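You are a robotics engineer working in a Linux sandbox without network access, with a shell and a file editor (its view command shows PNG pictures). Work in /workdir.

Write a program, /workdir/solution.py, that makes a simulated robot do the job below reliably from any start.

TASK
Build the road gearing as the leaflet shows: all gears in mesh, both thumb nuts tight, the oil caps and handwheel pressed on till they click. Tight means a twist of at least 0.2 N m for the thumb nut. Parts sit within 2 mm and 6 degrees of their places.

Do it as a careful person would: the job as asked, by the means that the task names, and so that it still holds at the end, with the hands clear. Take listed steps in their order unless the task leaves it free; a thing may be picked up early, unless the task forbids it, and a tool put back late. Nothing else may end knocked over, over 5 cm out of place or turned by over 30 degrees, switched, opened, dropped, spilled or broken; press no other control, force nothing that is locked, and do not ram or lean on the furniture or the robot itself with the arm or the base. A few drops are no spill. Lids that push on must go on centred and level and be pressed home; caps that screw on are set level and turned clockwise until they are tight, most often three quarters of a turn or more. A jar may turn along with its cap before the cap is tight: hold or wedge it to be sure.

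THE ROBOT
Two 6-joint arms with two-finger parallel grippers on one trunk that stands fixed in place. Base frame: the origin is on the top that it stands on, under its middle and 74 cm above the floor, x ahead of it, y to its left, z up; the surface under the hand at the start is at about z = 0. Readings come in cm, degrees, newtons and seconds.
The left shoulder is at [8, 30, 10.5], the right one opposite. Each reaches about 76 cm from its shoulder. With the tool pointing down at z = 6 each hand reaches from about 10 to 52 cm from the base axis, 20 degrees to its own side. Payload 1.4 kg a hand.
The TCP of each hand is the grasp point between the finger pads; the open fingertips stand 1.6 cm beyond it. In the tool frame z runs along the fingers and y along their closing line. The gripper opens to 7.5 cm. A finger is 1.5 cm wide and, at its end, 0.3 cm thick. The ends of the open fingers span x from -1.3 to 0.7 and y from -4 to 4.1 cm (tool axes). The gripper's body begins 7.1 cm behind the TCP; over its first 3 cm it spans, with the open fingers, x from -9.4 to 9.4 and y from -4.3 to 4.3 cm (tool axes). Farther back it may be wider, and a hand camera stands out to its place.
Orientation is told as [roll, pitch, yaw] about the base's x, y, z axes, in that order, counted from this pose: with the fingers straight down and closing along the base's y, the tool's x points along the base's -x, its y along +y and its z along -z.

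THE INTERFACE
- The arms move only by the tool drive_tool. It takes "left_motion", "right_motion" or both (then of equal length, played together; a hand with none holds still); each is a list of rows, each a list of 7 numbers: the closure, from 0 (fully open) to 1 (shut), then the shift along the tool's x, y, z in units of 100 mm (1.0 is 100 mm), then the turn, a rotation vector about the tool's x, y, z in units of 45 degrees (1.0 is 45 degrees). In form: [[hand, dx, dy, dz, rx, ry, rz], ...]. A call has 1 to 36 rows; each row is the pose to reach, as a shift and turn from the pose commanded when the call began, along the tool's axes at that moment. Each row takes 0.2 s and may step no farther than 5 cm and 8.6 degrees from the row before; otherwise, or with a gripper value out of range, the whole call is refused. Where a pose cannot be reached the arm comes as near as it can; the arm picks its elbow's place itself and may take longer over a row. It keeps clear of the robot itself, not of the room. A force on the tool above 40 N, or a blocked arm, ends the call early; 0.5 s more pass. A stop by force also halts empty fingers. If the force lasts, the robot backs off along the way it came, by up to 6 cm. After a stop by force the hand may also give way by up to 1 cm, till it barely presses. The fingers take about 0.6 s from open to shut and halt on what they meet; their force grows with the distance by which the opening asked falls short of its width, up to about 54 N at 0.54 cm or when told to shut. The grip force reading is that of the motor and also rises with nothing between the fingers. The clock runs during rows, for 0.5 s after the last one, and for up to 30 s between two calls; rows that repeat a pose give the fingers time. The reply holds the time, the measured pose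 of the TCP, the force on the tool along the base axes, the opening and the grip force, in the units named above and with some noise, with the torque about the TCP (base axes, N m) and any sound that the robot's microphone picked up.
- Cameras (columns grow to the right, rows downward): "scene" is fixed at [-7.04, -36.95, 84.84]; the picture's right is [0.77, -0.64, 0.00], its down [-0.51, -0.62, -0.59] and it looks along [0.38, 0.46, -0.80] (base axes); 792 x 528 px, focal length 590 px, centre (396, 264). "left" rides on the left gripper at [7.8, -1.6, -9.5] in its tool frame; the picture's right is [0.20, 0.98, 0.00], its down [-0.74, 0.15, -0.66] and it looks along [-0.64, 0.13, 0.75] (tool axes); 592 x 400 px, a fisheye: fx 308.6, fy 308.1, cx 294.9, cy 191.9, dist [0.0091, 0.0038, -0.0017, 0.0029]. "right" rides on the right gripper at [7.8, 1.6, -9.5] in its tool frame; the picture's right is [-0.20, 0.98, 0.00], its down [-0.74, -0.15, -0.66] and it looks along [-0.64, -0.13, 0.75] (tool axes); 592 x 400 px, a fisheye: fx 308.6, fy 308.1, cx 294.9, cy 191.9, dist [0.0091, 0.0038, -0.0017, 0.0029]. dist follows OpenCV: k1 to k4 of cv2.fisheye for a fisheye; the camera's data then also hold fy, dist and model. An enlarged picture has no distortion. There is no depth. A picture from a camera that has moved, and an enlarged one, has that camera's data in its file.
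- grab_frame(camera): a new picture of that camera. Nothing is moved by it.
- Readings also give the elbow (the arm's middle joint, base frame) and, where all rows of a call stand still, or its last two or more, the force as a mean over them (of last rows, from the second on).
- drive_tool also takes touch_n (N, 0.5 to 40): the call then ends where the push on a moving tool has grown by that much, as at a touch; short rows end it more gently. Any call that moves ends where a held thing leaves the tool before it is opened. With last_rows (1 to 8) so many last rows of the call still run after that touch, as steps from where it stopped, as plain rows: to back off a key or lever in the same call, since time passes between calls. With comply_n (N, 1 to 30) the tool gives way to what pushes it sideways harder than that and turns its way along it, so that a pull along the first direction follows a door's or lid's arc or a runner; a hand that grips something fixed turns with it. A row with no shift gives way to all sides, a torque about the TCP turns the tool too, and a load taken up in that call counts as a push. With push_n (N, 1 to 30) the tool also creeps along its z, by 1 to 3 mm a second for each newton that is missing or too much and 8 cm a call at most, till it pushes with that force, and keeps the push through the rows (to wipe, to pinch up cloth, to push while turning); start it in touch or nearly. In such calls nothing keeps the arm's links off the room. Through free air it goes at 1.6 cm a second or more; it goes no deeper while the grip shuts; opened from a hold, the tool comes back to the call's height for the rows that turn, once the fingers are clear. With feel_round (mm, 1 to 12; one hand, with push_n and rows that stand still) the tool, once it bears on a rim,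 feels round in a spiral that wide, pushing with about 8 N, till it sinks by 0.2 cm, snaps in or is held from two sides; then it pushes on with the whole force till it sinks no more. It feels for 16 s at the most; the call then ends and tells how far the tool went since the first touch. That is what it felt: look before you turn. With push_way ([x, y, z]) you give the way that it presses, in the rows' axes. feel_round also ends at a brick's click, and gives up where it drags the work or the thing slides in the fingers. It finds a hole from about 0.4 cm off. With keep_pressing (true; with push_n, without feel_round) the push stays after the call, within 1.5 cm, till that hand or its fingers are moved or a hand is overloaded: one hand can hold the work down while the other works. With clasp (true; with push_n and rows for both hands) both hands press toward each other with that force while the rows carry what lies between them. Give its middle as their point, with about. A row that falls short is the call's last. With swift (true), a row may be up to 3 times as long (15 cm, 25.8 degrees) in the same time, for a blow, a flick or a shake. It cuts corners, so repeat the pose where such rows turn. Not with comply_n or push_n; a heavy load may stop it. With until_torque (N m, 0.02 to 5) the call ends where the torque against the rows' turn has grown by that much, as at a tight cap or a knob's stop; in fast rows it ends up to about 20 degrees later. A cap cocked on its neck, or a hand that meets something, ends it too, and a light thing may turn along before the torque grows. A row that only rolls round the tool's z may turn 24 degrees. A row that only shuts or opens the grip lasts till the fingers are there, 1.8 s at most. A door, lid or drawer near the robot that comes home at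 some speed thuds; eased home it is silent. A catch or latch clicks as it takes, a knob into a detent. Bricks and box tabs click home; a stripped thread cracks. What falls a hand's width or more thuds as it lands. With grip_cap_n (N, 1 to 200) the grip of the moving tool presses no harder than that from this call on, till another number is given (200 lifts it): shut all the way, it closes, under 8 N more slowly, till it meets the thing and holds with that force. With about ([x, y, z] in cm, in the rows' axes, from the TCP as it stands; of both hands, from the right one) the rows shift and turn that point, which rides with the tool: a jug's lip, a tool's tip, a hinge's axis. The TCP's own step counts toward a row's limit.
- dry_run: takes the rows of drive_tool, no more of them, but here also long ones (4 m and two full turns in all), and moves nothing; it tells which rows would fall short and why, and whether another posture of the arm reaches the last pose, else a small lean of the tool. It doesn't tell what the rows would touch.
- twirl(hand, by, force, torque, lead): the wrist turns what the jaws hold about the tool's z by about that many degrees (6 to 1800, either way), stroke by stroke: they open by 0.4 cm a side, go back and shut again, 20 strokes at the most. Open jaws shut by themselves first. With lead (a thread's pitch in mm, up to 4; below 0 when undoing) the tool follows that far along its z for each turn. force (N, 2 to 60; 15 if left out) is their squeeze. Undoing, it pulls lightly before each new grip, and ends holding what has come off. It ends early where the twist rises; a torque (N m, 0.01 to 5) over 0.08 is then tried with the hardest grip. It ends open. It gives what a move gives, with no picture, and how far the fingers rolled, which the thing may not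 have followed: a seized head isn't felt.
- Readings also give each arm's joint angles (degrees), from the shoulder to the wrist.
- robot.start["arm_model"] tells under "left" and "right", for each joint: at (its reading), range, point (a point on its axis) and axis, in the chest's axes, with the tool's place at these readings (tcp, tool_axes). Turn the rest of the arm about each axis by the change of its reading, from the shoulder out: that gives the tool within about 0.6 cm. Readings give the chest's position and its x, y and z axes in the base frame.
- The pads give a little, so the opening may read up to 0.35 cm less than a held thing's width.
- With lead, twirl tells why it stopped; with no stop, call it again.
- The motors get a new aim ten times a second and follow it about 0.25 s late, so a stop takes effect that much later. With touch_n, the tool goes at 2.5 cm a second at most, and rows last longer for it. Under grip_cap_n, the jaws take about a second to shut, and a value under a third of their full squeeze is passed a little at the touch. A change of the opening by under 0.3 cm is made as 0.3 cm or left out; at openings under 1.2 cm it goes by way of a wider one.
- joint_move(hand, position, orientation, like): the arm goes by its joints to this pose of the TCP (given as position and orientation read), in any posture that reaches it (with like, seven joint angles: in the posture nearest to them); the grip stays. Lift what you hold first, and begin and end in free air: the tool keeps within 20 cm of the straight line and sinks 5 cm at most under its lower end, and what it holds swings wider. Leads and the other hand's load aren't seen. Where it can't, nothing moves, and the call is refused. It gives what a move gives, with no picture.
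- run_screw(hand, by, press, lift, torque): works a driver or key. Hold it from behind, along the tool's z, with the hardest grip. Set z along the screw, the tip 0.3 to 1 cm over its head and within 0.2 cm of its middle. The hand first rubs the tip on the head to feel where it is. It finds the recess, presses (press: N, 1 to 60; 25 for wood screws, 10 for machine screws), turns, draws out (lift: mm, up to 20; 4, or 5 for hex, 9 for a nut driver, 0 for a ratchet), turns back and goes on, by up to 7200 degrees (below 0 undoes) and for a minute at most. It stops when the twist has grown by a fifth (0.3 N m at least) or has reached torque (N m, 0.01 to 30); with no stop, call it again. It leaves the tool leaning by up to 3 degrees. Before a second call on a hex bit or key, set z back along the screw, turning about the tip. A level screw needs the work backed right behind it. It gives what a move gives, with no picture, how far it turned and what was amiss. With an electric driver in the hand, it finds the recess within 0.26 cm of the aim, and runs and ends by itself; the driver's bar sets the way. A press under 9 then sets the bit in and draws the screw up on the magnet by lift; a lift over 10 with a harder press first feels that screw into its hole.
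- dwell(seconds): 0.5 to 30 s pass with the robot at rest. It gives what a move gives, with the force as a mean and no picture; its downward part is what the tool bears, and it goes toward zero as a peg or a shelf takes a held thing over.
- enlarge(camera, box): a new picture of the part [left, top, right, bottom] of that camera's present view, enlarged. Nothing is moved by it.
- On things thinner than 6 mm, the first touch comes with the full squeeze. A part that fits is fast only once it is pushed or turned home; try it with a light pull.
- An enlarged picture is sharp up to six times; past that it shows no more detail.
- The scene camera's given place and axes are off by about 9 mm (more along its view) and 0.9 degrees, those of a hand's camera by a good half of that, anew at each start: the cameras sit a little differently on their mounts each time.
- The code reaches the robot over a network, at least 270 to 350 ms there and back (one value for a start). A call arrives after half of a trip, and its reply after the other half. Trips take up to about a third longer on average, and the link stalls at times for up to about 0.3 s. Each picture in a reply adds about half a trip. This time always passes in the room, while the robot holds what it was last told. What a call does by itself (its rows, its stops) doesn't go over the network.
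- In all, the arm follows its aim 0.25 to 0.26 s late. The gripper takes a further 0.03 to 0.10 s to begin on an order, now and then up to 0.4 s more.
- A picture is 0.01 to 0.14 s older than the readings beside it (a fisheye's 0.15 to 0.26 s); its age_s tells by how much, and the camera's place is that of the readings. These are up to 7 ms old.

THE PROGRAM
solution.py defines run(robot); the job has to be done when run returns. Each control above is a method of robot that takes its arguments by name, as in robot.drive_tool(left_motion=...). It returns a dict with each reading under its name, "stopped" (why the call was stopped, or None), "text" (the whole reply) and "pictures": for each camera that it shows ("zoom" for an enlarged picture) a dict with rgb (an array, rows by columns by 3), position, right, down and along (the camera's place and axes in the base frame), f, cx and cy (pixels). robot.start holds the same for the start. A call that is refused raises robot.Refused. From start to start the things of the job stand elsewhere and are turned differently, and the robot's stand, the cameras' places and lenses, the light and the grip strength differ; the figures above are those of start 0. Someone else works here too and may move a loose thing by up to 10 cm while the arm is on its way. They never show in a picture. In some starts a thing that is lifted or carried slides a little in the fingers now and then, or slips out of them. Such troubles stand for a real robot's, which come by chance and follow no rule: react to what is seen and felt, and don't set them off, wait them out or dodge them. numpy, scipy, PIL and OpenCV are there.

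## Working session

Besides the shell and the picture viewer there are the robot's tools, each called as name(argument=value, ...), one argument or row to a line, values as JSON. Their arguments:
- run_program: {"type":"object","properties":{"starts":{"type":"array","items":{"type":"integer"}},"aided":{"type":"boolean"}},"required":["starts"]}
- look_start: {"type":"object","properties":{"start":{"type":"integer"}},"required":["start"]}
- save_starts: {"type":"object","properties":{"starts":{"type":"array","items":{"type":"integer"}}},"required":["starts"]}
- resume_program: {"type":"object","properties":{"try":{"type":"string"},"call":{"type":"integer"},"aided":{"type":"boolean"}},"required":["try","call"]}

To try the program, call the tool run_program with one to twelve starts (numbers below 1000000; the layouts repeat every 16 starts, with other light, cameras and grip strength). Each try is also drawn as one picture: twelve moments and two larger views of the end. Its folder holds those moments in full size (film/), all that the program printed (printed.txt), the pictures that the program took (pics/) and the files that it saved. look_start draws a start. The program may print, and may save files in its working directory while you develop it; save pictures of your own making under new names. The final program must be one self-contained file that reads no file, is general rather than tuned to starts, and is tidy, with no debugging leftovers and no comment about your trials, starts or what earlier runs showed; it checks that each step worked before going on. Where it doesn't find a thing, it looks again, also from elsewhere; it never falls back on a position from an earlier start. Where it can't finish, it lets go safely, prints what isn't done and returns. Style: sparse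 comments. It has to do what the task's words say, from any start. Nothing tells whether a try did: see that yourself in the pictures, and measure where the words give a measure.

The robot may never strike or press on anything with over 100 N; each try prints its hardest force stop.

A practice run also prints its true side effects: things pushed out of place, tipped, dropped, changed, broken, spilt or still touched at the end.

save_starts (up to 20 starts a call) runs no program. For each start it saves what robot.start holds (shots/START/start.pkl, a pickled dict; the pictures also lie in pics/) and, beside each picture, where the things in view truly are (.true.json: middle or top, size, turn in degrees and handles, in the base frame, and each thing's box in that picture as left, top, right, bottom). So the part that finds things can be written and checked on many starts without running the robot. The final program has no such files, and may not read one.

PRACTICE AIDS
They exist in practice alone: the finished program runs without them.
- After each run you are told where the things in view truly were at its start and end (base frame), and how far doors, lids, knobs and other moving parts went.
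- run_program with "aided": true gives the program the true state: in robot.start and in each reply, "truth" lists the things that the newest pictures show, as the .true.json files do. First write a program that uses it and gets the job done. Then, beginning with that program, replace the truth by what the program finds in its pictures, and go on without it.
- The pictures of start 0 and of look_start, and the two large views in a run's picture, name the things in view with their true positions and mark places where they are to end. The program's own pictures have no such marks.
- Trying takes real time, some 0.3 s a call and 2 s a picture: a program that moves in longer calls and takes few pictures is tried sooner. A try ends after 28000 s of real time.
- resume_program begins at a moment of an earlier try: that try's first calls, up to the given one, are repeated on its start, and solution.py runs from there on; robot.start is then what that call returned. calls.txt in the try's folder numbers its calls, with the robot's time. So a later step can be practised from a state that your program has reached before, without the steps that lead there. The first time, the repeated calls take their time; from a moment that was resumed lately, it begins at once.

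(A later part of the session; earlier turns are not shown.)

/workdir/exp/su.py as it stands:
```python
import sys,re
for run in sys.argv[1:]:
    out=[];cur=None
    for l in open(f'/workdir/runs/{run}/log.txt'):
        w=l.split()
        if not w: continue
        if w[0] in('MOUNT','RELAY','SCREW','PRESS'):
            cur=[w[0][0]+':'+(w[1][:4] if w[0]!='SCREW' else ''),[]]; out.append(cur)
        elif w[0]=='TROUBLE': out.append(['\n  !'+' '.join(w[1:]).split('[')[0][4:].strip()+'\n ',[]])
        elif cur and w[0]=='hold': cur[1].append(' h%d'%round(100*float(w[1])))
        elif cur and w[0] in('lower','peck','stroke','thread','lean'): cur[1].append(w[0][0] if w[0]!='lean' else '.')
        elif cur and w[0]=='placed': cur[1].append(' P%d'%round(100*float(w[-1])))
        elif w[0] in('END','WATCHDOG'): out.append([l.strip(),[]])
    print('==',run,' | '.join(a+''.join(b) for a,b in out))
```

run_program(
  starts=[256,257,258,259,260,261,262,263,265,267,270,271],
)

```text
start 256: the program ran to its end; ended at 2399 s after 1170 calls; force stops 0; side effects: none; picture: runs/044_start256/film.png
truly, at the start (base frame, cm): stub axle middle [34.5, -11.8, 3.7], turned -90.0 degrees; stub axle middle [34.5, -16.0, 3.7], turned -90.0 degrees; stub axle middle [34.5, -20.2, 3.7], turned -90.0 degrees; pinion shaft middle [55.7, -19.8, 4.1], turned 64.0 degrees; short spacer middle [32.8, -2.9, 0.5], turned 36.0 degrees; tall spacer middle [40.0, 39.3, 1.0], turned -167.0 degrees; double gear middle [22.1, 37.8, 1.6], turned 169.0 degrees; double gear middle [33.8, 31.3, 1.6], turned -95.0 degrees; final drive gear middle [44.0, 24.8, 1.1], turned -85.0 degrees; bearing bridge middle [36.5, 9.4, 1.9], turned -90.0 degrees; pillar middle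 [28.5, -12.5, 4.6], turned -90.0 degrees; pillar middle [28.5, -19.5, 4.6], turned -90.0 degrees; thumb nut middle [45.6, 12.7, 0.7], turned 88.0 degrees; thumb nut middle [42.0, 2.5, 0.7], turned -104.0 degrees; oil cap middle [16.7, -10.7, 0.9], turned -137.0 degrees; oil cap middle [12.7, -21.2, 0.9], turned 28.0 degrees
truly, at the end (base frame, cm): pinion shaft middle [25.5, 17.7, 6.2], turned -135.0 degrees; double gear middle [25.5, 12.6, 5.2], turned 6.0 degrees; double gear middle [25.6, 7.4, 6.2], turned -14.0 degrees; final drive gear middle [25.6, 2.4, 6.7], turned 45.0 degrees; bearing bridge middle [25.5, 9.4, 8.5], turned -90.0 degrees; pillar middle [25.5, 22.0, 5.2], turned -31.0 degrees; pillar middle [25.5, -3.2, 5.2], turned -11.0 degrees; thumb nut middle [25.5, 22.0, 9.3], turned -35.0 degrees; thumb nut middle [25.5, -3.2, 9.3], turned -34.0 degrees; oil cap middle [25.5, 12.6, 9.7], turned -103.0 degrees; oil cap middle [25.5, 7.4, 9.7], turned -78.0 degrees; oil cap middle [25.5, 2.3, 9.7], turned 124.0 degrees; handwheel middle [25.5, 17.7, 10.1], turned -132.0 degrees; flywheel middle [26.5, 63.6, 6.1], turned 90.0 degrees; end cap middle [39.5, 64.8, 4.4], turned 90.0 degrees; spoke middle [22.6, -60.0, 1.8], turned -90.0 degrees

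start 257: the program ran to its end; ended at 1725 s after 822 calls; force stops 0; side effects: none; picture: runs/044_start257/film.png
truly, at the start (base frame, cm): stub axle middle [34.5, -11.8, 3.7], turned -90.0 degrees; stub axle middle [34.5, -16.0, 3.7], turned -90.0 degrees; stub axle middle [34.5, -20.2, 3.7], turned -90.0 degrees; pinion shaft middle [9.2, -17.7, 4.1], turned 61.0 degrees; short spacer middle [10.3, 16.6, 0.5], turned 14.0 degrees; tall spacer middle [34.5, 46.7, 1.0], turned 71.0 degrees; double gear middle [30.4, 31.7, 1.6], turned -109.0 degrees; double gear middle [17.6, 33.1, 1.6], turned 12.0 degrees; final drive gear middle [42.7, 26.0, 1.1], turned -103.0 degrees; bearing bridge middle [39.9, 6.4, 1.5], turned -108.0 degrees; pillar middle [28.5, -12.5, 4.6], turned -90.0 degrees; pillar middle [28.5, -19.5, 4.6], turned -90.0 degrees; thumb nut middle [43.1, 7.0, 0.7], turned -92.0 degrees; thumb nut middle [39.4, -27.6, 0.7], turned 155.0 degrees; oil cap middle [24.7, -29.8, 0.9], turned -40.0 degrees; oil cap middle [30.9, -28.5, 0.9], turned -169.0 degrees
truly, at the end (base frame, cm): pinion shaft middle [25.5, 17.7, 6.2], turned -133.0 degrees; double gear middle [25.5, 12.6, 5.2], turned 122.0 degrees; double gear middle [25.5, 7.5, 6.2], turned 155.0 degrees; final drive gear middle [25.5, 2.3, 6.7], turned 138.0 degrees; bearing bridge middle [25.5, 9.4, 8.5], turned -90.0 degrees; pillar middle [25.5, 22.0, 5.2], turned -33.0 degrees; pillar middle [25.5, -3.2, 5.2], turned 60.0 degrees; thumb nut middle [25.5, 22.0, 9.3], turned -28.0 degrees; thumb nut middle [25.5, -3.2, 9.3], turned 5.0 degrees; oil cap middle [25.5, 12.6, 9.7], turned -53.0 degrees; oil cap middle [25.5, 7.5, 9.7], turned -17.0 degrees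; oil cap middle [25.5, 2.4, 9.7], turned 23.0 degrees; handwheel middle [25.5, 17.7, 10.1], turned -131.0 degrees; flywheel middle [26.5, 63.6, 6.1], turned 90.0 degrees; end cap middle [39.5, 64.8, 4.4], turned 90.0 degrees; spoke middle [22.6, -60.0, 1.8], turned -90.0 degrees

start 258: the program ran to its end; ended at 1810 s after 847 calls; force stops 0; side effects: none; picture: runs/044_start258/film.png
truly, at the start (base frame, cm): stub axle middle [34.5, -11.8, 3.7], turned -90.0 degrees; stub axle middle [34.5, -16.0, 3.7], turned -90.0 degrees; stub axle middle [34.5, -20.2, 3.7], turned -90.0 degrees; pinion shaft middle [24.5, -27.8, 4.1], turned -153.0 degrees; short spacer middle [43.7, 9.4, 0.5], turned -33.0 degrees; tall spacer middle [44.9, 21.2, 1.0], turned 1.0 degrees; double gear middle [20.4, 38.0, 1.6], turned 101.0 degrees; double gear middle [30.7, 48.0, 1.6], turned 86.0 degrees; final drive gear middle [33.0, 32.1, 1.1], turned -102.0 degrees; bearing bridge middle [36.5, 9.4, 1.9], turned -90.0 degrees; pillar middle [28.5, -12.5, 4.6], turned -90.0 degrees; pillar middle [28.5, -19.5, 4.6], turned -90.0 degrees; thumb nut middle [13.1, 7.4, 0.7], turned -59.0 degrees; thumb nut middle [4.4, 8.0, 0.7], turned 102.0 degrees; oil cap middle [34.4, -28.8, 0.9], turned 65.0 degrees; oil cap middle [49.6, -14.2, 0.9], turned 4.0 degrees
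truly, at the end (base frame, cm): pinion shaft middle [25.5, 17.7, 6.2], turned -37.0 degrees; double gear middle [25.4, 7.4, 6.2], turned -6.0 degrees; double gear middle [25.5, 12.5, 5.2], turned 43.0 degrees; final drive gear middle [25.5, 2.4, 6.7], turned -138.0 degrees; bearing bridge middle [25.5, 9.4, 8.5], turned -90.0 degrees; pillar middle [25.5, 22.0, 5.2], turned -32.0 degrees; pillar middle [25.4, -3.2, 5.2], turned -15.0 degrees; thumb nut middle [25.5, 22.0, 9.3], turned 57.0 degrees; thumb nut middle [25.5, -3.2, 9.3], turned 149.0 degrees; oil cap middle [25.5, 12.6, 9.7], turned -34.0 degrees; oil cap middle [25.5, 7.4, 9.7], turned -45.0 degrees; oil cap middle [25.5, 2.3, 9.7], turned 168.0 degrees; handwheel middle [25.5, 17.7, 10.1], turned 52.0 degrees; flywheel middle [26.5, 63.6, 6.1], turned 90.0 degrees; spoke middle [22.6, -60.0, 1.8], turned -90.0 degrees; spoke middle [15.4, -60.0, 1.8], turned -90.0 degrees

start 259: the program ran to its end; ended at 2169 s after 1066 calls; force stops 0; side effects: none; picture: runs/044_start259/film.png
truly, at the start (base frame, cm): stub axle middle [34.5, -11.8, 3.7], turned -90.0 degrees; stub axle middle [34.5, -16.0, 3.7], turned -90.0 degrees; stub axle middle [34.5, -20.2, 3.7], turned -90.0 degrees; pinion shaft middle [43.9, 9.8, 4.1], turned 146.0 degrees; short spacer middle [8.8, 11.2, 0.5], turned 35.0 degrees; tall spacer middle [24.3, 30.1, 1.0], turned 127.0 degrees; double gear middle [14.5, 39.1, 1.6], turned 175.0 degrees; double gear middle [41.4, 34.1, 1.6], turned -156.0 degrees; final drive gear middle [15.8, 21.0, 1.1], turned -41.0 degrees; bearing bridge middle [36.5, 9.4, 1.9], turned -90.0 degrees; pillar middle [28.5, -12.5, 4.6], turned -90.0 degrees; pillar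 middle [28.5, -19.5, 4.6], turned -90.0 degrees; thumb nut middle [49.7, -20.5, 0.7], turned 109.0 degrees; thumb nut middle [12.0, -1.6, 0.7], turned 132.0 degrees; oil cap middle [46.5, -2.4, 0.9], turned 166.0 degrees; oil cap middle [34.7, -28.8, 0.9], turned 101.0 degrees
truly, at the end (base frame, cm): pinion shaft middle [25.5, 17.7, 6.2], turned 138.0 degrees; double gear middle [25.6, 7.5, 6.2], turned 28.0 degrees; double gear middle [25.5, 12.6, 5.2], turned 84.0 degrees; final drive gear middle [25.6, 2.3, 6.7], turned -88.0 degrees; bearing bridge middle [25.5, 9.4, 8.5], turned -90.0 degrees; pillar middle [25.5, 22.0, 5.2], turned -31.0 degrees; pillar middle [25.5, -3.2, 5.2], turned -15.0 degrees; thumb nut middle [25.5, -3.2, 9.3], turned 148.0 degrees; thumb nut middle [25.5, 22.0, 9.3], turned 116.0 degrees; oil cap middle [25.5, 2.4, 9.7], turned 167.0 degrees; oil cap middle [25.5, 12.6, 9.7], turned -167.0 degrees; oil cap middle [25.5, 7.5, 9.7], turned -38.0 degrees; handwheel middle [25.5, 17.7, 10.1], turned -123.0 degrees; flywheel middle [26.5, 63.6, 6.1], turned 90.0 degrees; end cap middle [39.5, 64.8, 4.4], turned 90.0 degrees; spoke middle [22.6, -60.0, 1.8], turned -90.0 degrees

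start 260: the program ran to its end; ended at 1860 s after 900 calls; force stops 0; side effects: none; picture: runs/044_start260/film.png
truly, at the start (base frame, cm): stub axle middle [34.5, -21.8, 3.7], turned -90.0 degrees; stub axle middle [34.5, -26.0, 3.7], turned -90.0 degrees; stub axle middle [34.5, -30.2, 3.7], turned -90.0 degrees; pinion shaft middle [48.5, -37.0, 4.1], turned 177.0 degrees; short spacer middle [42.1, 11.5, 0.5], turned 158.0 degrees; tall spacer middle [23.6, -18.5, 1.0], turned -4.0 degrees; double gear middle [11.8, 16.5, 1.6], turned 51.0 degrees; double gear middle [33.7, 22.7, 1.6], turned 109.0 degrees; final drive gear middle [44.4, 19.5, 1.1], turned -100.0 degrees; bearing bridge middle [36.5, -0.6, 1.9], turned -90.0 degrees; pillar middle [28.5, -22.5, 4.6], turned -90.0 degrees; pillar middle [28.5, -29.5, 4.6], turned -90.0 degrees; thumb nut middle [13.2, -1.5, 0.7], turned -68.0 degrees; thumb nut middle [15.1, -22.1, 0.7], turned -16.0 degrees; oil cap middle [34.0, -17.1, 0.9], turned 3.0 degrees; oil cap middle [13.3, -29.6, 0.9], turned -10.0 degrees
truly, at the end (base frame, cm): stub axle middle [25.5, -2.6, 5.3], turned -11.0 degrees; pinion shaft middle [25.5, 7.7, 6.2], turned -76.0 degrees; double gear middle [25.5, -2.6, 6.2], turned -1.0 degrees; double gear middle [25.4, 2.5, 5.2], turned 33.0 degrees; final drive gear middle [25.4, -7.7, 6.7], turned -129.0 degrees; bearing bridge middle [25.5, -0.6, 8.5], turned -90.0 degrees; pillar middle [25.5, -13.2, 5.2], turned 60.0 degrees; pillar middle [25.5, 12.0, 5.2], turned 60.0 degrees; thumb nut middle [25.5, 12.0, 9.3], turned 71.0 degrees; thumb nut middle [25.5, -13.2, 9.3], turned -37.0 degrees; oil cap middle [25.5, 2.6, 9.7], turned -9.0 degrees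; oil cap middle [25.5, -7.7, 9.7], turned 114.0 degrees; oil cap middle [25.5, -2.6, 9.7], turned 102.0 degrees; handwheel middle [25.5, 7.7, 10.1], turned 42.0 degrees; flywheel middle [26.5, 53.6, 6.1], turned 90.0 degrees; spoke middle [22.6, -70.0, 1.8], turned -90.0 degrees

start 261: the program ran to its end; ended at 2117 s after 1015 calls; force stops 0; side effects: none; picture: runs/044_start261/film.png
truly, at the start (base frame, cm): stub axle middle [34.5, -16.8, 3.7], turned -90.0 degrees; stub axle middle [34.5, -21.0, 3.7], turned -90.0 degrees; stub axle middle [34.5, -25.2, 3.7], turned -90.0 degrees; pinion shaft middle [22.7, -32.9, 4.1], turned 169.0 degrees; short spacer middle [44.9, -8.4, 0.5], turned 18.0 degrees; double gear middle [30.5, 29.3, 1.6], turned 104.0 degrees; double gear middle [43.9, 14.5, 1.6], turned -77.0 degrees; final drive gear middle [46.3, 31.9, 1.1], turned 24.0 degrees; bearing bridge middle [36.5, 4.4, 1.9], turned -90.0 degrees; pillar middle [28.5, -17.5, 4.6], turned -90.0 degrees; pillar middle [28.5, -24.5, 4.6], turned -90.0 degrees; thumb nut middle [43.4, -39.2, 0.7], turned 67.0 degrees; thumb nut middle [5.3, -10.5, 0.7], turned 90.0 degrees; oil cap middle [18.4, 11.1, 0.9], turned -3.0 degrees; oil cap middle [15.8, -13.0, 0.9], turned 92.0 degrees; oil cap middle [37.7, -32.5, 0.9], turned -18.0 degrees
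truly, at the end (base frame, cm): double gear middle [25.6, 2.4, 6.2], turned 66.0 degrees; final drive gear middle [25.5, -2.7, 6.7], turned -40.0 degrees; bearing bridge middle [25.5, 4.4, 8.5], turned -90.0 degrees; pillar middle [25.5, -8.2, 5.2], turned 60.0 degrees; thumb nut middle [25.5, -8.2, 9.3], turned 155.0 degrees; thumb nut middle [25.5, 17.0, 9.3], turned 4.0 degrees; oil cap middle [25.5, -2.7, 9.7], turned 33.0 degrees; oil cap middle [25.5, 2.4, 9.7], turned -80.0 degrees; oil cap middle [25.5, 7.6, 9.7], turned -35.0 degrees; handwheel middle [25.5, 12.7, 10.1], turned 22.0 degrees; spoke middle [22.6, -65.0, 1.8], turned -90.0 degrees; spoke middle [19.0, -65.0, 1.8], turned -90.0 degrees; spoke middle [15.4, -65.0, 1.8], turned -90.0 degrees; spoke middle [11.8, -65.0, 1.8], turned -90.0 degrees; spoke middle [8.2, -65.0, 1.8], turned -90.0 degrees; spoke middle [4.6, -65.0, 1.8], turned -90.0 degrees

start 262: the program ran to its end; ended at 2853 s after 1322 calls; force stops 0; side effects: none; picture: runs/044_start262/film.png
truly, at the start (base frame, cm): stub axle middle [34.5, -21.8, 3.7], turned -90.0 degrees; stub axle middle [34.5, -26.0, 3.7], turned -90.0 degrees; stub axle middle [34.5, -30.2, 3.7], turned -90.0 degrees; pinion shaft middle [11.6, -14.7, 1.3], turned 71.0 degrees; short spacer middle [43.5, 4.1, 0.5], turned -10.0 degrees; tall spacer middle [15.7, -10.2, 1.0], turned -113.0 degrees; double gear middle [20.1, 29.1, 1.6], turned 71.0 degrees; double gear middle [30.8, 33.4, 1.6], turned -10.0 degrees; final drive gear middle [42.4, 24.6, 1.1], turned -100.0 degrees; bearing bridge middle [34.5, 4.3, 1.6], turned 81.0 degrees; pillar middle [28.5, -22.5, 4.6], turned -90.0 degrees; pillar middle [28.5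, -29.5, 4.6], turned -90.0 degrees; thumb nut middle [7.1, 7.0, 0.7], turned 60.0 degrees; thumb nut middle [45.9, -6.0, 0.7], turned -87.0 degrees; oil cap middle [34.9, -17.5, 0.9], turned -152.0 degrees; oil cap middle [53.5, -24.6, 0.9], turned -14.0 degrees
truly, at the end (base frame, cm): stub axle middle [25.5, 2.6, 5.3], turned 0.0 degrees; pinion shaft middle [25.5, 7.7, 6.2], turned 120.0 degrees; double gear middle [25.5, -2.6, 6.2], turned 51.0 degrees; double gear middle [25.5, 2.5, 5.2], turned 0.0 degrees; final drive gear middle [25.5, -7.7, 6.7], turned -48.0 degrees; bearing bridge middle [25.5, -0.6, 8.5], turned -90.0 degrees; pillar middle [25.5, -13.2, 5.2], turned 60.0 degrees; thumb nut middle [25.5, -13.2, 9.3], turned -179.0 degrees; oil cap middle [25.5, 2.6, 9.7], turned -37.0 degrees; oil cap middle [25.5, -2.5, 9.7], turned 32.0 degrees; oil cap middle [25.5, -7.7, 9.7], turned -94.0 degrees; handwheel middle [25.5, 7.7, 10.1], turned 34.0 degrees; spoke middle [22.6, -70.0, 1.8], turned -90.0 degrees; spoke middle [19.0, -70.0, 1.8], turned -90.0 degrees; spoke middle [15.4, -70.0, 1.8], turned -90.0 degrees; spoke middle [11.8, -70.0, 1.8], turned -90.0 degrees

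start 263: the program ran to its end; ended at 1983 s after 960 calls; force stops 0; side effects: none; picture: runs/044_start263/film.png
truly, at the start (base frame, cm): stub axle middle [34.5, -11.8, 3.7], turned -90.0 degrees; stub axle middle [34.5, -16.0, 3.7], turned -90.0 degrees; stub axle middle [34.5, -20.2, 3.7], turned -90.0 degrees; pinion shaft middle [20.7, -29.1, 4.1], turned 114.0 degrees; short spacer middle [45.1, -1.6, 0.5], turned -45.0 degrees; tall spacer middle [27.4, 28.4, 1.0], turned 154.0 degrees; double gear middle [20.5, 40.9, 1.6], turned -89.0 degrees; double gear middle [31.3, 38.7, 1.6], turned -123.0 degrees; final drive gear middle [44.9, 30.2, 1.1], turned -80.0 degrees; bearing bridge middle [36.5, 9.4, 1.9], turned -90.0 degrees; pillar middle [28.5, -12.5, 4.6], turned -90.0 degrees; pillar middle [28.5, -19.5, 4.6], turned -90.0 degrees; thumb nut middle [46.1, 13.8, 0.7], turned 121.0 degrees; thumb nut middle [40.5, -0.7, 0.7], turned 80.0 degrees; oil cap middle [43.6, 7.2, 0.9], turned -26.0 degrees; oil cap middle [42.9, 0.0, 0.8], turned -24.0 degrees
truly, at the end (base frame, cm): pinion shaft middle [25.5, 17.7, 6.2], turned 121.0 degrees; double gear middle [25.5, 12.5, 5.2], turned 141.0 degrees; double gear middle [25.5, 7.4, 6.2], turned 107.0 degrees; final drive gear middle [25.5, 2.3, 6.7], turned -110.0 degrees; bearing bridge middle [25.5, 9.4, 8.5], turned -90.0 degrees; pillar middle [25.5, 22.0, 5.2], turned -30.0 degrees; pillar middle [25.5, -3.2, 5.2], turned 60.0 degrees; thumb nut middle [25.5, 22.0, 9.3], turned 100.0 degrees; thumb nut middle [25.5, -3.2, 9.3], turned -153.0 degrees; oil cap middle [25.5, 7.4, 9.7], turned 177.0 degrees; oil cap middle [25.5, 12.6, 9.7], turned -139.0 degrees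; oil cap middle [25.5, 2.3, 9.7], turned 78.0 degrees; handwheel middle [25.5, 17.7, 10.1], turned -103.0 degrees; flywheel middle [26.5, 63.6, 6.1], turned 90.0 degrees; spoke middle [22.6, -60.0, 1.8], turned -90.0 degrees; end cap middle [39.5, 64.8, 4.4], turned 90.0 degrees

start 265: the program ran to its end; ended at 2330 s after 1153 calls; force stops 0; side effects: none; picture: runs/044_start265/film.png
truly, at the start (base frame, cm): stub axle middle [34.5, -21.8, 3.7], turned -90.0 degrees; stub axle middle [34.5, -26.0, 3.7], turned -90.0 degrees; stub axle middle [34.5, -30.2, 3.7], turned -90.0 degrees; pinion shaft middle [29.8, -42.8, 4.1], turned 137.0 degrees; short spacer middle [45.6, 24.8, 0.5], turned -69.0 degrees; tall spacer middle [45.9, 1.4, 1.0], turned -157.0 degrees; double gear middle [14.3, 20.7, 1.6], turned 107.0 degrees; double gear middle [23.4, 35.3, 1.6], turned -6.0 degrees; final drive gear middle [37.6, 21.6, 1.1], turned -118.0 degrees; bearing bridge middle [36.5, -0.6, 1.9], turned -90.0 degrees; pillar middle [28.5, -22.5, 4.6], turned -90.0 degrees; pillar middle [28.5, -29.5, 4.6], turned -90.0 degrees; thumb nut middle [44.8, -4.1, 0.7], turned -60.0 degrees; thumb nut middle [14.3, -4.1, 0.7], turned -71.0 degrees; oil cap middle [41.2, -10.7, 0.9], turned -170.0 degrees; oil cap middle [18.7, -12.5, 0.9], turned -4.0 degrees
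truly, at the end (base frame, cm): pinion shaft middle [25.5, 7.7, 6.2], turned -78.0 degrees; double gear middle [25.5, -2.6, 6.2], turned 157.0 degrees; double gear middle [25.5, 2.5, 5.2], turned -6.0 degrees; final drive gear middle [25.5, -7.7, 6.7], turned -107.0 degrees; bearing bridge middle [25.5, -0.6, 8.5], turned -90.0 degrees; thumb nut middle [25.5, -13.2, 9.3], turned 34.0 degrees; thumb nut middle [25.5, 12.0, 9.3], turned 96.0 degrees; oil cap middle [25.5, -2.6, 9.7], turned 59.0 degrees; oil cap middle [25.5, 2.6, 9.7], turned -46.0 degrees; oil cap middle [25.5, -7.7, 9.7], turned 12.0 degrees; handwheel middle [25.5, 7.7, 10.1], turned 32.0 degrees; flywheel middle [26.5, 53.6, 6.1], turned 90.0 degrees; end cap middle [39.5, 54.8, 4.4], turned 90.0 degrees; spoke middle [22.6, -70.0, 1.8], turned -90.0 degrees; spoke middle [19.0, -70.0, 1.8], turned -90.0 degrees; spoke middle [15.4, -70.0, 1.8], turned -90.0 degrees

start 267: the program ran to its end; ended at 1845 s after 908 calls; force stops 0; side effects: none; picture: runs/044_start267/film.png
truly, at the start (base frame, cm): stub axle middle [34.5, -21.8, 3.7], turned -90.0 degrees; stub axle middle [34.5, -26.0, 3.7], turned -90.0 degrees; stub axle middle [34.5, -30.2, 3.7], turned -90.0 degrees; short spacer middle [36.3, 19.2, 0.5], turned 66.0 degrees; tall spacer middle [41.0, 7.4, 1.0], turned -87.0 degrees; double gear middle [4.6, 12.9, 1.6], turned -138.0 degrees; double gear middle [42.1, 30.9, 1.6], turned 50.0 degrees; final drive gear middle [11.1, -4.8, 1.1], turned 121.0 degrees; bearing bridge middle [34.6, -3.4, 1.5], turned 96.0 degrees; pillar middle [28.5, -22.5, 4.6], turned -90.0 degrees; pillar middle [28.5, -29.5, 4.6], turned -90.0 degrees; thumb nut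 middle [15.7, -19.3, 0.7], turned 106.0 degrees; thumb nut middle [9.8, -13.5, 0.7], turned 106.0 degrees; oil cap middle [47.9, -23.7, 0.9], turned -91.0 degrees; oil cap middle [32.1, -37.2, 0.9], turned -17.0 degrees; handwheel middle [40.3, -29.4, 2.9], turned -86.0 degrees
truly, at the end (base frame, cm): stub axle middle [25.5, -7.7, 5.3], turned -146.0 degrees; stub axle middle [25.5, -2.6, 5.3], turned -12.0 degrees; pinion shaft middle [25.5, 7.7, 6.2], turned -106.0 degrees; double gear middle [25.5, -2.6, 6.2], turned -91.0 degrees; double gear middle [25.4, 2.5, 5.2], turned 32.0 degrees; final drive gear middle [25.5, -7.7, 6.7], turned 78.0 degrees; bearing bridge middle [25.5, -0.6, 8.5], turned -90.0 degrees; pillar middle [25.5, -13.3, 5.2], turned 60.0 degrees; thumb nut middle [25.5, -13.2, 9.3], turned -75.0 degrees; thumb nut middle [25.5, 12.0, 9.3], turned 1.0 degrees; oil cap middle [25.5, -7.7, 9.7], turned 139.0 degrees; oil cap middle [25.5, -2.6, 9.7], turned -34.0 degrees; oil cap middle [25.5, 2.5, 9.7], turned -46.0 degrees; handwheel middle [25.5, 7.7, 10.1], turned -41.0 degrees; flywheel middle [26.5, 53.6, 6.1], turned 90.0 degrees; end cap middle [39.5, 54.8, 4.4], turned 90.0 degrees

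start 270: the program ran to its end; ended at 3243 s after 1661 calls; force stops 1, the hardest at 66 N; side effects: none; picture: runs/044_start270/film.png
truly, at the start (base frame, cm): stub axle middle [34.5, -21.8, 3.7], turned -90.0 degrees; stub axle middle [34.5, -26.0, 3.7], turned -90.0 degrees; stub axle middle [34.5, -30.2, 3.7], turned -90.0 degrees; pinion shaft middle [11.9, -3.2, 1.3], turned 76.0 degrees; short spacer middle [28.9, -18.7, 0.5], turned -123.0 degrees; tall spacer middle [43.4, -16.2, 1.0], turned -41.0 degrees; double gear middle [24.0, 25.0, 1.6], turned 39.0 degrees; double gear middle [14.5, 8.3, 1.6], turned 19.0 degrees; final drive gear middle [43.9, 9.6, 1.1], turned -92.0 degrees; bearing bridge middle [36.5, -0.6, 1.9], turned -90.0 degrees; pillar middle [28.5, -22.5, 4.6], turned -90.0 degrees; pillar middle [28.5, -29.5, 4.6], turned -90.0 degrees; thumb nut middle [43.7, 25.8, 0.7], turned 177.0 degrees; thumb nut middle [57.0, -24.7, 0.7], turned 164.0 degrees; oil cap middle [30.4, -37.6, 0.9], turned 157.0 degrees; oil cap middle [18.4, -32.3, 0.9], turned 13.0 degrees
truly, at the end (base frame, cm): stub axle middle [25.5, 2.6, 5.3], turned -1.0 degrees; pinion shaft middle [25.5, 7.7, 6.2], turned -103.0 degrees; double gear middle [25.5, -2.5, 6.2], turned -80.0 degrees; double gear middle [25.5, 2.6, 5.2], turned 7.0 degrees; final drive gear middle [25.5, -7.6, 6.7], turned -81.0 degrees; bearing bridge middle [25.5, -0.6, 8.5], turned -90.0 degrees; pillar middle [25.6, -13.2, 5.2], turned -15.0 degrees; thumb nut middle [25.5, -13.2, 9.3], turned -97.0 degrees; oil cap middle [25.5, -2.6, 9.7], turned -42.0 degrees; oil cap middle [25.5, 2.6, 9.7], turned -20.0 degrees; oil cap middle [25.5, -7.7,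 9.7], turned -17.0 degrees; handwheel middle [25.5, 7.7, 10.1], turned 57.0 degrees; spoke middle [22.6, -70.0, 1.8], turned -90.0 degrees; spoke middle [19.0, -70.0, 1.8], turned -90.0 degrees; spoke middle [15.4, -70.0, 1.8], turned -90.0 degrees; spoke middle [11.8, -70.0, 1.8], turned -90.0 degrees

start 271: the program ran to its end; ended at 2030 s after 982 calls; force stops 0; side effects: none; picture: runs/044_start271/film.png
truly, at the start (base frame, cm): stub axle middle [34.5, -21.8, 3.7], turned -90.0 degrees; stub axle middle [34.5, -26.0, 3.7], turned -90.0 degrees; stub axle middle [34.5, -30.2, 3.7], turned -90.0 degrees; pinion shaft middle [30.6, -19.8, 3.0], turned -44.0 degrees; short spacer middle [42.4, 17.5, 0.5], turned 134.0 degrees; tall spacer middle [43.8, 2.7, 1.0], turned -146.0 degrees; double gear middle [2.5, 10.9, 1.6], turned 85.0 degrees; double gear middle [32.7, 24.5, 1.6], turned 157.0 degrees; final drive gear middle [43.5, 32.9, 1.1], turned 3.0 degrees; bearing bridge middle [33.6, 1.9, 1.4], turned 96.0 degrees; pillar middle [28.5, -22.5, 4.6], turned -90.0 degrees; pillar middle [28.5, -29.5, 4.6], turned -90.0 degrees; thumb nut middle [44.6, -12.1, 0.7], turned 76.0 degrees; thumb nut middle [4.3, -15.9, 0.7], turned 92.0 degrees; oil cap middle [16.3, -6.1, 0.9], turned 63.0 degrees; oil cap middle [13.9, -9.7, 0.9], turned -167.0 degrees
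truly, at the end (base frame, cm): pinion shaft middle [25.5, 7.7, 6.2], turned 153.0 degrees; double gear middle [25.5, -2.6, 6.2], turned 168.0 degrees; double gear middle [25.5, 2.6, 5.2], turned 179.0 degrees; final drive gear middle [25.5, -7.6, 6.7], turned 18.0 degrees; bearing bridge middle [25.5, -0.6, 8.5], turned -90.0 degrees; thumb nut middle [25.5, 12.0, 9.3], turned -84.0 degrees; thumb nut middle [25.5, -13.2, 9.3], turned 3.0 degrees; oil cap middle [25.5, 2.6, 9.7], turned -58.0 degrees; oil cap middle [25.5, -2.5, 9.7], turned 149.0 degrees; oil cap middle [25.5, -7.7, 9.7], turned 161.0 degrees; handwheel middle [25.5, 7.7, 10.1], turned 50.0 degrees; end cap middle [39.5, 54.8, 4.4], turned 90.0 degrees; spoke middle [22.6, -70.0, 1.8], turned -90.0 degrees; spoke middle [19.0, -70.0, 1.8], turned -90.0 degrees; spoke middle [15.4, -70.0, 1.8], turned -90.0 degrees; spoke middle [11.8, -70.0, 1.8], turned -90.0 degrees
```

```bash
cd /workdir; cat > sm <<'EOF'
#!/bin/bash
cd /workdir; for r in "$@"; do ./py exp/su.py $r | tr -d '\n' | sed -E 's/ \| M:[a-z ]{4} h[0-9]+p?l{1,2}t?( h[0-9]+)? P[0-9]+/./g; s/ \| P:[a-z]+\.+ P[0-9]+/p/g; s/ \| S:s+ P[0-9]+/s/g; s/ \| R:[a-z ]{4} h[0-9]+l{1,2}/r/g; s/  +/ /g; s/ out of the fingers//g; s/is not where it was/moved/g' ; echo; done
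EOF
chmod +x sm; ./sm $(ls runs | grep ^044)
```

```text
== 044_start256 M:pini | !pinion shaft slipped r..... | M:tall h63lll P63. | M:doub | !double gear slipped | M:doub | !double gear slipped . | M:fina h51lllllllll h49lllllllll h47l P52....s | M:thum | !thumb nut slipped | R:thum h48 h53 h49ll.s | M:hand h56lll h58 P61p | R:oil h61ll | M:oil h67p h67pl h72 P71p | R:oil h27ll | M:oil h70pl h71 P68p | R:oil | !oil cap moved | R:oil | !oil cap slipped | R:oil | !oil cap moved | M:oil h69pl h68 P68p | END ALL DONE t 2398.5 calls 1170
== 044_start257 M:pini h62ll h66 P64............s.s | M:hand h58llll h58 P62p | M:oil h72pl h73 P68p | R:oil h60l | M:oil h66pl h67 P70p | R:oil h62ll | M:oil h71pl h71 P66p | END ALL DONE t 1724.9 calls 822
== 044_start258 M:pini h60l h61 P61.......... | M:bear h48lllllllllll P46.s.s.p | !oil cap moved | M:oil h67pl h69 P68p | M:oil h63pl h69 P69p | R:oil h63ll | M:oil h71pl h70 P69p | END ALL DONE t 1810.0 calls 847
== 044_start259 M:pini h59l h60 P61.......... | M:bear h45llll P47 | M:thum h57lt h60l h63 h62ll | !left arm is at its limit .s | M:thum h57lt h61lt h60l h59 h54l | !right arm is at its limit .s | M:hand | !handwheel moved .p | M:oil | !fingers missed the oil cap | M:oil | !fingers missed the oil cap | M:oil | !fingers missed the oil cap | M:oil h68pl h68 P67p | R:oil h48l | M:oil h69pl h68 P70p | R:oil h56ll | M:oil h72pl h72 P71p | END ALL DONE t 2168.6 calls 1066
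== 044_start260 M:pini h61l h60 P63... | !short spacer moved . | !tall spacer moved .. | M:doub | !double gear moved ......s.s.p | !oil cap moved | R:oil h59ll | M:oil h70pl h71 P68p | R:oil h25ll | M:oil h69pl h72 P69p | R:oil h54ll | M:oil h69pl h69 P71p | END ALL DONE t 1859.8 calls 900
== 044_start261 M:pini h61l h64 P63.......... | M:bear h46llll P50 | M:thum h67lt h66lt h67lt h66lt h66l h67 h69l | !left arm is at its limit .s | M:thum.s.p | M:oil h67pl h70 P68p | R:oil h60ll | M:oil h68pl h70 P68p | M:oil h71pl h69 P68p | END ALL DONE t 2117.2 calls 1015
== 044_start262 !pinion shaft moved | R:pini | !pinion shaft moved r | M:pini | !pinion shaft moved .... | M:shor h60llll P-3 P33 | !short spacer is not in its place | M:shor.......r..s | M:thum h61lt h62lt h62l h63 h61l | !right arm is at its limit .s.p | M:oil | !oil cap slipped | R:oil h52l | M:oil h64pllll h73 P68p | R:oil h45ll | M:oil h70pl h70 P69p | R:oil | !oil cap moved | !oil cap moved | M:oil h72 h72 h72l | !oil cap has shifted too far in the fingers | M:oil h64l h67 P67p | END ALL DONE t 2853.2 calls 1322
== 044_start263 M:pini h61l h61 P63.. | M:stub h59llll h60 P65....... | M:bear h46llll P48.s.s | M:hand | !handwheel moved | M:hand | !fingers missed the handwheel .p | M:oil h72p h69p h70p h70pl h71 P72p | R:oil h60ll | M:oil h73p h72pl h74 P72p | R:oil h62ll | M:oil h68pl h70 P66p | END ALL DONE t 1982.7 calls 960
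== 044_start265 !pinion shaft moved .. | M:stub | !stub axle slipped | M:stub | !stub axle slipped | M:stub h60llll h58 P64. | M:shor | M:shor | !short spacer moved . | M:tall | M:tall | !fingers missed the tall spacer | !short spacer moved .. | M:doub.. | M:pill | !pillar slipped .. | M:bear h50llll P50 | M:thum h58lt h58lt P62s | M:thum h54lt h57lt P60s | M:hand h59 h58l h59 P61p | M:oil | !oil cap moved | M:oil h65pl h68 P65p | R:oil h60ll | M:oil h71pl h72 P69p | R:oil h61ll | M:oil h72pl h71 P68p | END ALL DONE t 2329.6 calls 1153
== 044_start267 R:pini h50l.... | M:shor.......r..s.s.p | M:oil h67pl h69 P68p | R:oil h63ll | M:oil h63pl h67 P68p | R:oil h53l | M:oil h74pl h73 P71p | END ALL DONE t 1844.7 calls 908
== 044_start270 R:pini h55l | M:pini h62p h62pl h64 P62...r....... | M:bear h45llll P48.sr.s.p | R:oil h62l | M:oil h69p h68pll h67 P23 P19 | !oil cap is not in its place | M:oil | !oil cap moved | R:oil h45l | M:oil h65 h66 h60 h58pl h64 P26 P16 | !oil cap is not in its place | R:oil h51ll | M:oil h64 h66 h68 h69 h52 h59 h63 h66 h70l | !oil cap has shifted too far in the fingers | !right arm was stopped: stopped in row 16 (right hand): the force on the tool passed its limit at 66 N (the readings are from after the stop); the commanded pose is now the measured one | M:oil h57 h58 h59ll | !oil cap has shifted too far in the fingers | M:oil h60 h61lllllllll h48 h47 h48l | !oil cap has shifted too far in the fingers | M:oil h56l h63 P67p | R:oil h29ll | M:oil h70p h70p h67p h67p h72pl h73 P72p | M:oil h67p h70p h68p h70p h69pl h72 P72p | END ALL DONE t 3242.8 calls 1661
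== 044_start271 M:pini h61pl h64 P67..........r. | M:thum h60lt h61lt h59lt P67s.s.p | R:oil h59ll | M:oil h71pl h72 P68p | R:oil h61l | M:oil h75pl h72 P72p | R:oil h58ll | M:oil h74p h74p h74p h73p h74pl h73 P71p | END ALL DONE t 2030.0 calls 982
```

```bash
cd /workdir && n=$(grep -n "CHECKPOINT 15" runs/044_start270/log.txt | cut -d: -f1); m=$(grep -n "66 N" runs/044_start270/log.txt | head -1 | cut -d: -f1); sed -n "$n,$((m+12))p" runs/044_start270/log.txt | grep -vE "  bed |  bridge |#[0-9]+ sight|  sight |guess|found None|  at \[" | cut -c1-190
```

```text
CHECKPOINT 15 call 782 t 1618.8 real 1689
   #229 look
  look [0.48] [0.03, -0.08, 0.01]
  aslant 0.44 1.09
   #230 look
  look [0.44] [-0.07, -0.22, 0.06]
   #231 look
  look [0.51] [0.26, -0.32, -0.04]
RELAY oil cap 3.04 right cost 10.48 from [5.22, -37.23, 0.87] to [-16.84, -9.3, 0.85] slant [5.61, 6.0] t 1639.2
   #232 look
  look [0.55] [-0.42, 0.05, -0.04]
  descent [-0.22, 0.04, -0.14] F [-0.6, 1.0, 0.0]
  gap 1.6 of 1.7 force 25.9 [-0.1, 0.3, 0.0]
   #233 hold
  hold 0.62 foot [-0.17, 0.02, 0.05] turn [-0.01, 0.45, 0.09]
  stopped: stopped in row 6 (right hand): the force on the tool changed by as much as was asked; the commanded pose now lies on the row's line, as far along as t [1.5, 0.6, 1.3]
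  lower [0.02, 0.03, -0.03] F [1.5, 0.6, 1.3] M [0.01, 0.03, 0.03]
   #234 look
  look [0.47] [-0.42, -0.51, 0.09]
MOUNT oil cap 3.04 right cost 7.62 from [-16.4, -10.47, 0.85] to [0.0, 3.04, 8.73] slant [36.06, 54.0] t 1677.2
   #235 look
  look [0.62] [0.18, 0.16, 0.0]
  descent [-0.1, -0.12, -0.12] F [-0.5, -0.4, -0.4]
  gap 1.56 of 1.7 force 27.6 [-0.2, -0.4, -0.1]
   #237 hold
  hold 0.69 foot [0.14, 0.04, 0.0] turn [0.07, 0.58, 0.09]
  touch [-0.04, -0.06, -0.12] [-0.1, -0.3, 1.0]
  peck [0.02, -0.09, -0.15] [0.3, 0.8, 2.7]
   #242 hold
  hold 0.68 foot [0.0, 0.0, 0.0] turn [0.05, 0.0, 0.06]
  touch [0.04, -0.01, -0.11] [-0.7, 0.6, 0.1]
  peck [-0.06, 0.08, -0.19] [-0.8, -0.2, 3.0]
  lower [-0.09, 0.17, 0.38] F [0.5, -0.9, 1.7] M [-0.08, 0.01, 0.01]
  lower [-0.09, 0.19, 0.37] F [-1.2, -0.6, 3.0] M [-0.04, 0.05, 0.01]
   #244 hold
  hold 0.67 foot [0.0, 0.0, 0.0] turn [-0.01, -0.04, -0.01]
   #246 placed
  placed [0.15, 0.19, -0.09] tilt 0.64 0.23
   #248 placed
  placed [-0.13, 0.17, -0.89] tilt 0.81 0.19
   #249 cocked
TROUBLE the oil cap is not in its place  ['advance:2782', 'insert:2825', 'confirm:2885']
   #250 explore
   #256 hunt
   #257 hunt
   #258 hunt
EXAMINE oil cap [0.29, 2.74, 9.8] found 0.77 [0.2, 2.7, 9.89] tilt 12.59 False
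MOUNT oil cap 3.04 left cost 1.55 from [0.2, 2.7, 9.89] to [0.0, 3.04, 8.73] slant [18.59, 6.0] t 1782.3
  aslant 0.31 1.03
   #259 look
  look [0.3] [0.01, 0.39, 0.14]
TROUBLE the oil cap is not where it was  ['advance:2779', 'fetch:2481', 'recheck:2122']
   #260 explore
   #264 hunt
   #265 hunt
   #266 hunt
EXAMINE oil cap [0.2, 2.7, 9.8] nothing 0.84
   #270 hunt
   #271 hunt
   #272 hunt
EXAMINE oil cap [17.64, -20.76, 2.58] nothing 0.33
   #276 hunt
   #277 hunt
   #278 hunt
EXAMINE oil cap [0.0, 10.0, 11.61] nothing 0.16
   #282 hunt
   #283 hunt
   #284 hunt
EXAMINE oil cap [0.0, -10.0, 9.2] nothing 0.23
   #288 hunt
   #289 hunt
   #290 hunt
EXAMINE oil cap [9.62, -9.36, 0.39] nothing 0.34
sweep [8.75, 16.25, 0.0] ['oil cap']
   #291 explore
   #296 hunt
   #297 hunt
   #298 hunt
EXAMINE oil cap [-0.97, 13.48, 10.55] nothing 0.29
   #302 hunt
   #303 hunt
   #304 hunt
EXAMINE oil cap [26.27, 23.64, 3.23] nothing -0.03
sweep [7.5, 2.25, 0.0] ['oil cap']
   #305 explore
sweep [-4.25, 25.0, 0.0] ['oil cap']
   #306 explore
   #311 hunt
   #312 hunt
   #313 hunt
EXAMINE oil cap [29.97, 54.81, 0.5] nothing -0.04
sweep [-24.0, -14.75, 0.0] ['oil cap']
   #314 explore
sweep [6.75, -11.5, 0.0] ['oil cap']
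   #318 explore
sweep [5.0, 39.0, 0.0] ['oil cap']
   #319 explore
sweep [-14.75, -41.5, 0.0] ['oil cap']
   #320 explore
sweep [-19.5, 45.0, 0.0] ['oil cap']
   #321 explore
sweep [-27.0, 33.25, 0.0] ['oil cap']
   #322 explore
sweep [-3.0, -16.75, 0.0] ['oil cap']
   #323 explore
   #345 hunt
   #346 hunt
   #347 hunt
EXAMINE oil cap [-1.26, -20.07, 2.58] nothing 0.08
   #351 hunt
   #352 hunt
   #353 hunt
EXAMINE oil cap [2.65, -20.52, 2.58] nothing 0.04
sweep [18.5, -32.5, 0.0] ['oil cap']
   #354 explore
sweep [-26.5, -36.5, 0.0] ['oil cap']
   #361 explore
sweep [33.0, -20.5, 0.0] ['oil cap']
   #362 explore
sweep [27.25, -3.75, 0.0] ['oil cap']
   #369 explore
  found short spacer [10.23, -9.34, 1.0] 0.68
RESCUE 0.0 oil cap opening 2.8 width 2.19
RELAY oil cap 3.04 right cost 4.29 from [12.64, -17.97, 0.87] to [-13.19, 0.08, 0.85] slant [3.88, 6.45] t 2143.1
  aslant 0.45 0.37
   #388 look
  look [0.44] [0.16, 0.11, -0.09]
  descent [0.08, 0.01, -0.04] F [0.4, 0.2, 1.4]
  gap 2.05 of 2.19 force 28.1 [-0.3, -0.3, 1.3]
   #389 hold
  hold 0.45 foot [0.02, 0.05, 0.06] turn [-0.06, 0.01, -0.11]
  lower [-0.07, -0.02, 0.0] F [1.0, 0.0, 1.9] M [-0.01, 0.03, 0.07]
   #390 look
  look [0.53] [-0.17, -0.26, 0.13]
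MOUNT oil cap 3.04 right cost 6.37 from [-13.24, -1.28, 0.86] to [0.0, 3.04, 8.73] slant [41.66, 48.0] t 2186.1
   #391 look
  look [0.61] [0.19, 0.34, 0.04]
  descent [0.0, -0.03, 0.06] F [-0.5, 0.0, 0.7]
  gap 1.56 of 1.7 force 25.9 [-0.1, -0.5, 1.5]
   #393 hold
  hold 0.65 foot [0.08, 0.03, 0.05] turn [0.13, 0.54, 0.15]
   #396 hold
  hold 0.66 foot [0.0, 0.0, 0.0] turn [0.01, -0.01, 0.01]
   #399 hold
  hold 0.6 foot [0.17, 0.0, 0.08] turn [0.12, 6.15, 0.12]
   #402 hold
  hold 0.58 foot [0.04, -0.03, 0.17] turn [0.2, 5.09, 0.16]
  touch [-0.03, -0.05, -0.31] [1.9, 0.0, 0.1]
  peck [-0.04, -0.02, -0.37] [0.2, -0.1, 2.8]
  lower [-0.07, 0.06, 0.22] F [0.7, -0.1, 3.3] M [-0.03, 0.01, -0.01]
   #405 hold
  hold 0.64 foot [0.11, -0.04, 0.09] turn [0.39, 3.11, 0.27]
   #407 placed
  placed [-0.04, 0.14, 0.35] tilt 2.43 0.26
   #409 placed
  placed [-0.09, 0.08, -1.36] tilt 0.12 0.16
   #410 cocked
TROUBLE the oil cap is not in its place  ['advance:2782', 'insert:2825', 'confirm:2885']
   #411 explore
  found oil cap [6.28, -2.52, 0.84] 0.77
   #423 hunt
   #424 hunt
   #425 hunt
EXAMINE oil cap [6.28, -2.52, 0.84] found 0.98 [6.54, -2.89, 0.85] tilt 90.0 True
RESCUE 0.0 oil cap opening 2.8 width 2.19
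RELAY oil cap 3.04 right cost 4.12 from [-7.2, -31.89, 0.88] to [-13.19, 3.08, 0.85] slant [17.98, 2.98] t 2304.0
   #426 look
  look [0.51] [-0.11, 0.09, 0.02]
  descent [-0.09, -0.02, 0.07] F [0.7, -0.1, -0.6]
  gap 2.05 of 2.19 force 28.1 [0.1, 1.2, 0.9]
   #427 hold
  hold 0.51 foot [-0.21, 0.0, -0.02] turn [0.17, -1.23, 0.1]
  stopped: stopped in row 7 (right hand): the force on the tool changed by as much as was asked; the commanded pose now lies on the row's line, as far along as t [-0.5, 0.2, 0.2]
  lower [0.08, -0.03, 0.06] F [-0.5, 0.2, 0.2] M [-0.03, 0.03, -0.02]
  stopped: stopped in row 4 (right hand): the force on the tool changed by as much as was asked; the commanded pose now lies on the row's line, as far along as t [1.0, -0.2, 0.5]
  lower [-0.06, -0.09, 0.05] F [1.0, -0.2, 0.5] M [-0.02, 0.01, 0.01]
  aslant 0.39 0.2
   #428 look
  look [0.39] [0.42, 0.0, 0.14]
MOUNT oil cap 3.04 right cost 6.22 from [-12.64, 1.91, 0.85] to [0.0, 3.04, 8.73] slant [42.06, 48.0] t 2348.6
   #429 look
  look [0.6] [0.19, 0.31, 0.09]
  descent [-0.05, 0.01, 0.04] F [0.9, 0.5, -0.1]
  gap 1.58 of 1.7 force 25.7 [0.4, -0.1, -0.5]
   #431 hold
  hold 0.64 foot [0.1, 0.03, 0.03] turn [0.04, 0.35, 0.05]
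   #434 hold
  hold 0.66 foot [0.01, 0.01, -0.02] turn [-0.01, -0.01, -0.01]
   #437 hold
  hold 0.68 foot [-0.03, -0.01, -0.03] turn [0.14, -2.3, 0.17]
   #440 hold
  hold 0.69 foot [-0.02, 0.01, -0.28] turn [-0.07, -10.61, -0.1]
   #443 hold
  hold 0.52 foot [0.19, -0.03, 0.22] turn [-0.16, 5.23, -0.25]
   #446 hold
  hold 0.59 foot [0.4, 0.04, -0.13] turn [0.38, 11.65, 0.46]
TROUBLE the oil cap has shifted too far in the fingers  ['advance:2782', 'insert:2815']
   #447 hold
  hold 0.63 foot [0.09, -0.02, 0.2] turn [0.19, 6.14, 0.17]
  stopped: stopped in row 16 (right hand): the force on the tool passed its limit at 66 N (the readings are from after the stop); the commanded pose is now the m [0.9, 0.4, 0.7]
TROUBLE the right arm was stopped: stopped in row 16 (right hand): the force on the tool passed its limit at 66 N (the readings are from after the stop); the commanded pose is now the measur
   #448 hold
  hold 0.66 foot [0.06, -0.03, 0.18] turn [0.29, 5.3, 0.21]
   #449 hold
  hold 0.7 foot [0.03, -0.01, 0.02] turn [0.27, 1.13, 0.17]
  lower [0.09, 0.03, -0.05] F [0.6, -0.2, 0.2] M [0.0, -0.03, 0.0]
MOUNT oil cap 3.04 left cost 1.33 from [17.09, -0.97, 1.1] to [0.0, 3.04, 8.73] slant [12.0, 12.0] t 2469.9
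   #450 look
  look [0.58] [-0.01, 0.02, 0.13]
  descent [0.06, 0.03, 0.01] F [0.0, -0.5, 0.4]
  gap 1.58 of 1.7 force 27.5 [-0.2, -0.9, 0.0]
```

```bash
cd /workdir && for r in 259 261; do n=$(grep -n "CHECKPOINT 12" runs/044_start$r/log.txt | cut -d: -f1); m=$(grep -n "CHECKPOINT 13" runs/044_start$r/log.txt | cut -d: -f1); sed -n "$n,${m}p" runs/044_start$r/log.txt | grep -E "MOUNT|RELAY|hold [0-9]|lower|thread|TROUBLE|placed \[|SCREW" | cut -c1-170; done
```

```text
MOUNT thumb nut 12.46 left cost 0.32 from [-13.5, -11.08, 0.7] to [0.0, 12.46, 9.3] slant [0.02, 0.0] t 767.0
  hold 0.57 foot [0.01, 0.0, 0.0] turn [0.1, 0.63, 0.0]
  lower [0.01, 0.02, 0.1] F [0.0, 0.0, -0.6] M [0.0, 0.04, 0.01]
  thread 9.4 [-0.14, 0.11, 0.08] risen 0.6 [-0.4, 1.0, -1.5]
  hold 0.6 foot [-0.02, 0.01, -0.02] turn [-0.08, 6.42, 0.01]
  lower [-0.11, -0.02, 0.07] F [-0.4, 0.3, -0.3] M [-0.02, 0.0, 0.02]
TROUBLE the left arm is at its limit  ['advance:2782', 'insert:2819', 'start_thread:2911', 'trace:970']
  hold 0.63 foot [-0.01, 0.01, -0.04] turn [-0.96, 4.52, 0.15]
  hold 0.62 foot [0.01, 0.0, -0.01] turn [-0.28, 0.29, 0.06]
  lower [-0.05, 0.13, 0.13] F [0.0, 0.3, 0.8] M [0.02, 0.0, -0.04]
  lower [-0.08, 0.18, 0.13] F [-1.1, 0.1, -0.3] M [-0.03, 0.04, 0.0]
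MOUNT thumb nut 12.46 left cost 0.25 from [-13.08, -3.82, 0.72] to [0.0, 12.46, 9.3] slant [6.0, 6.0] t 866.0
  hold 0.57 foot [-0.07, -0.01, 0.02] turn [0.28, 0.33, -0.03]
  lower [-0.05, -0.09, 0.16] F [0.2, 0.3, 0.4] M [0.03, 0.02, -0.02]
  thread 9.46 [-0.03, 0.11, -0.07] risen 0.04 [0.1, -0.5, -7.0]
  placed [0.06, -0.04, -0.02] tilt 0.49 0.62
SCREW left 240.0 slant 0.0 t 932.1
  placed [-0.04, -0.02, -0.68] tilt 0.45 0.68
MOUNT thumb nut 12.46 left cost 1.62 from [-20.34, -14.81, 0.72] to [0.0, 12.46, 9.3] slant [24.05, 24.0] t 913.7
  hold 0.67 foot [-0.02, 0.02, 0.0] turn [-0.14, 0.14, -0.06]
  lower [0.02, -0.2, 0.04] F [-1.3, 0.9, 2.1] M [0.03, 0.08, -0.02]
  thread 9.34 [-0.09, -0.25, 0.09] risen 0.87 [0.7, -0.3, -1.4]
  hold 0.66 foot [-0.02, 0.0, 0.01] turn [-0.1, -0.36, -0.04]
  lower [0.0, -0.04, -0.02] F [0.4, -0.2, 2.3] M [0.04, 0.03, 0.06]
  thread 9.32 [-0.12, -0.21, 0.05] risen 0.88 [1.1, -0.7, -0.9]
  hold 0.67 foot [0.0, 0.0, -0.01] turn [-0.05, -0.35, -0.02]
  lower [-0.01, -0.1, 0.03] F [-0.6, -0.2, 2.3] M [0.06, 0.01, -0.03]
  thread 9.33 [-0.16, -0.21, 0.09] risen 0.76 [-0.1, -0.3, -1.0]
  hold 0.66 foot [-0.01, 0.0, -0.01] turn [-0.11, -0.66, -0.05]
  lower [0.08, -0.01, 0.09] F [0.1, -0.5, -0.9] M [0.05, -0.01, 0.0]
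  thread 9.35 [-0.33, -0.21, 0.07] risen 0.57 [0.5, -0.2, 0.0]
  hold 0.66 foot [-0.02, 0.0, -0.01] turn [0.03, -1.04, 0.01]
  lower [-0.2, 0.03, -0.11] F [-0.7, 0.1, 1.2] M [0.0, -0.02, 0.0]
TROUBLE the left arm is at its limit  ['advance:2782', 'insert:2819', 'start_thread:2909', 'wiggle:2587', 'trace:970']
  hold 0.67 foot [-0.05, 0.0, -0.02] turn [0.33, -0.22, 0.16]
  hold 0.69 foot [-0.01, 0.0, 0.0] turn [0.22, -0.3, 0.11]
  lower [0.04, -0.02, -0.2] F [0.7, 0.7, -1.0] M [-0.01, 0.03, 0.02]
MOUNT thumb nut 12.46 left cost 0.14 from [14.04, 22.98, 0.72] to [0.0, 12.46, 9.3] slant [0.0, 0.0] t 1108.8
  hold 0.58 foot [0.09, 0.0, 0.01] turn [-0.03, 0.66, 0.0]
  lower [-0.06, 0.12, 0.01] F [0.2, -0.3, -0.2] M [-0.03, 0.03, 0.02]
  thread 9.31 [0.04, 0.3, -0.06] risen 0.05 [-0.4, 0.9, -7.7]
  placed [-0.01, -0.03, 0.03] tilt 1.41 0.61
SCREW left 240.0 slant 0.0 t 1151.6
  placed [0.0, -0.04, -0.79] tilt 0.31 0.65
```

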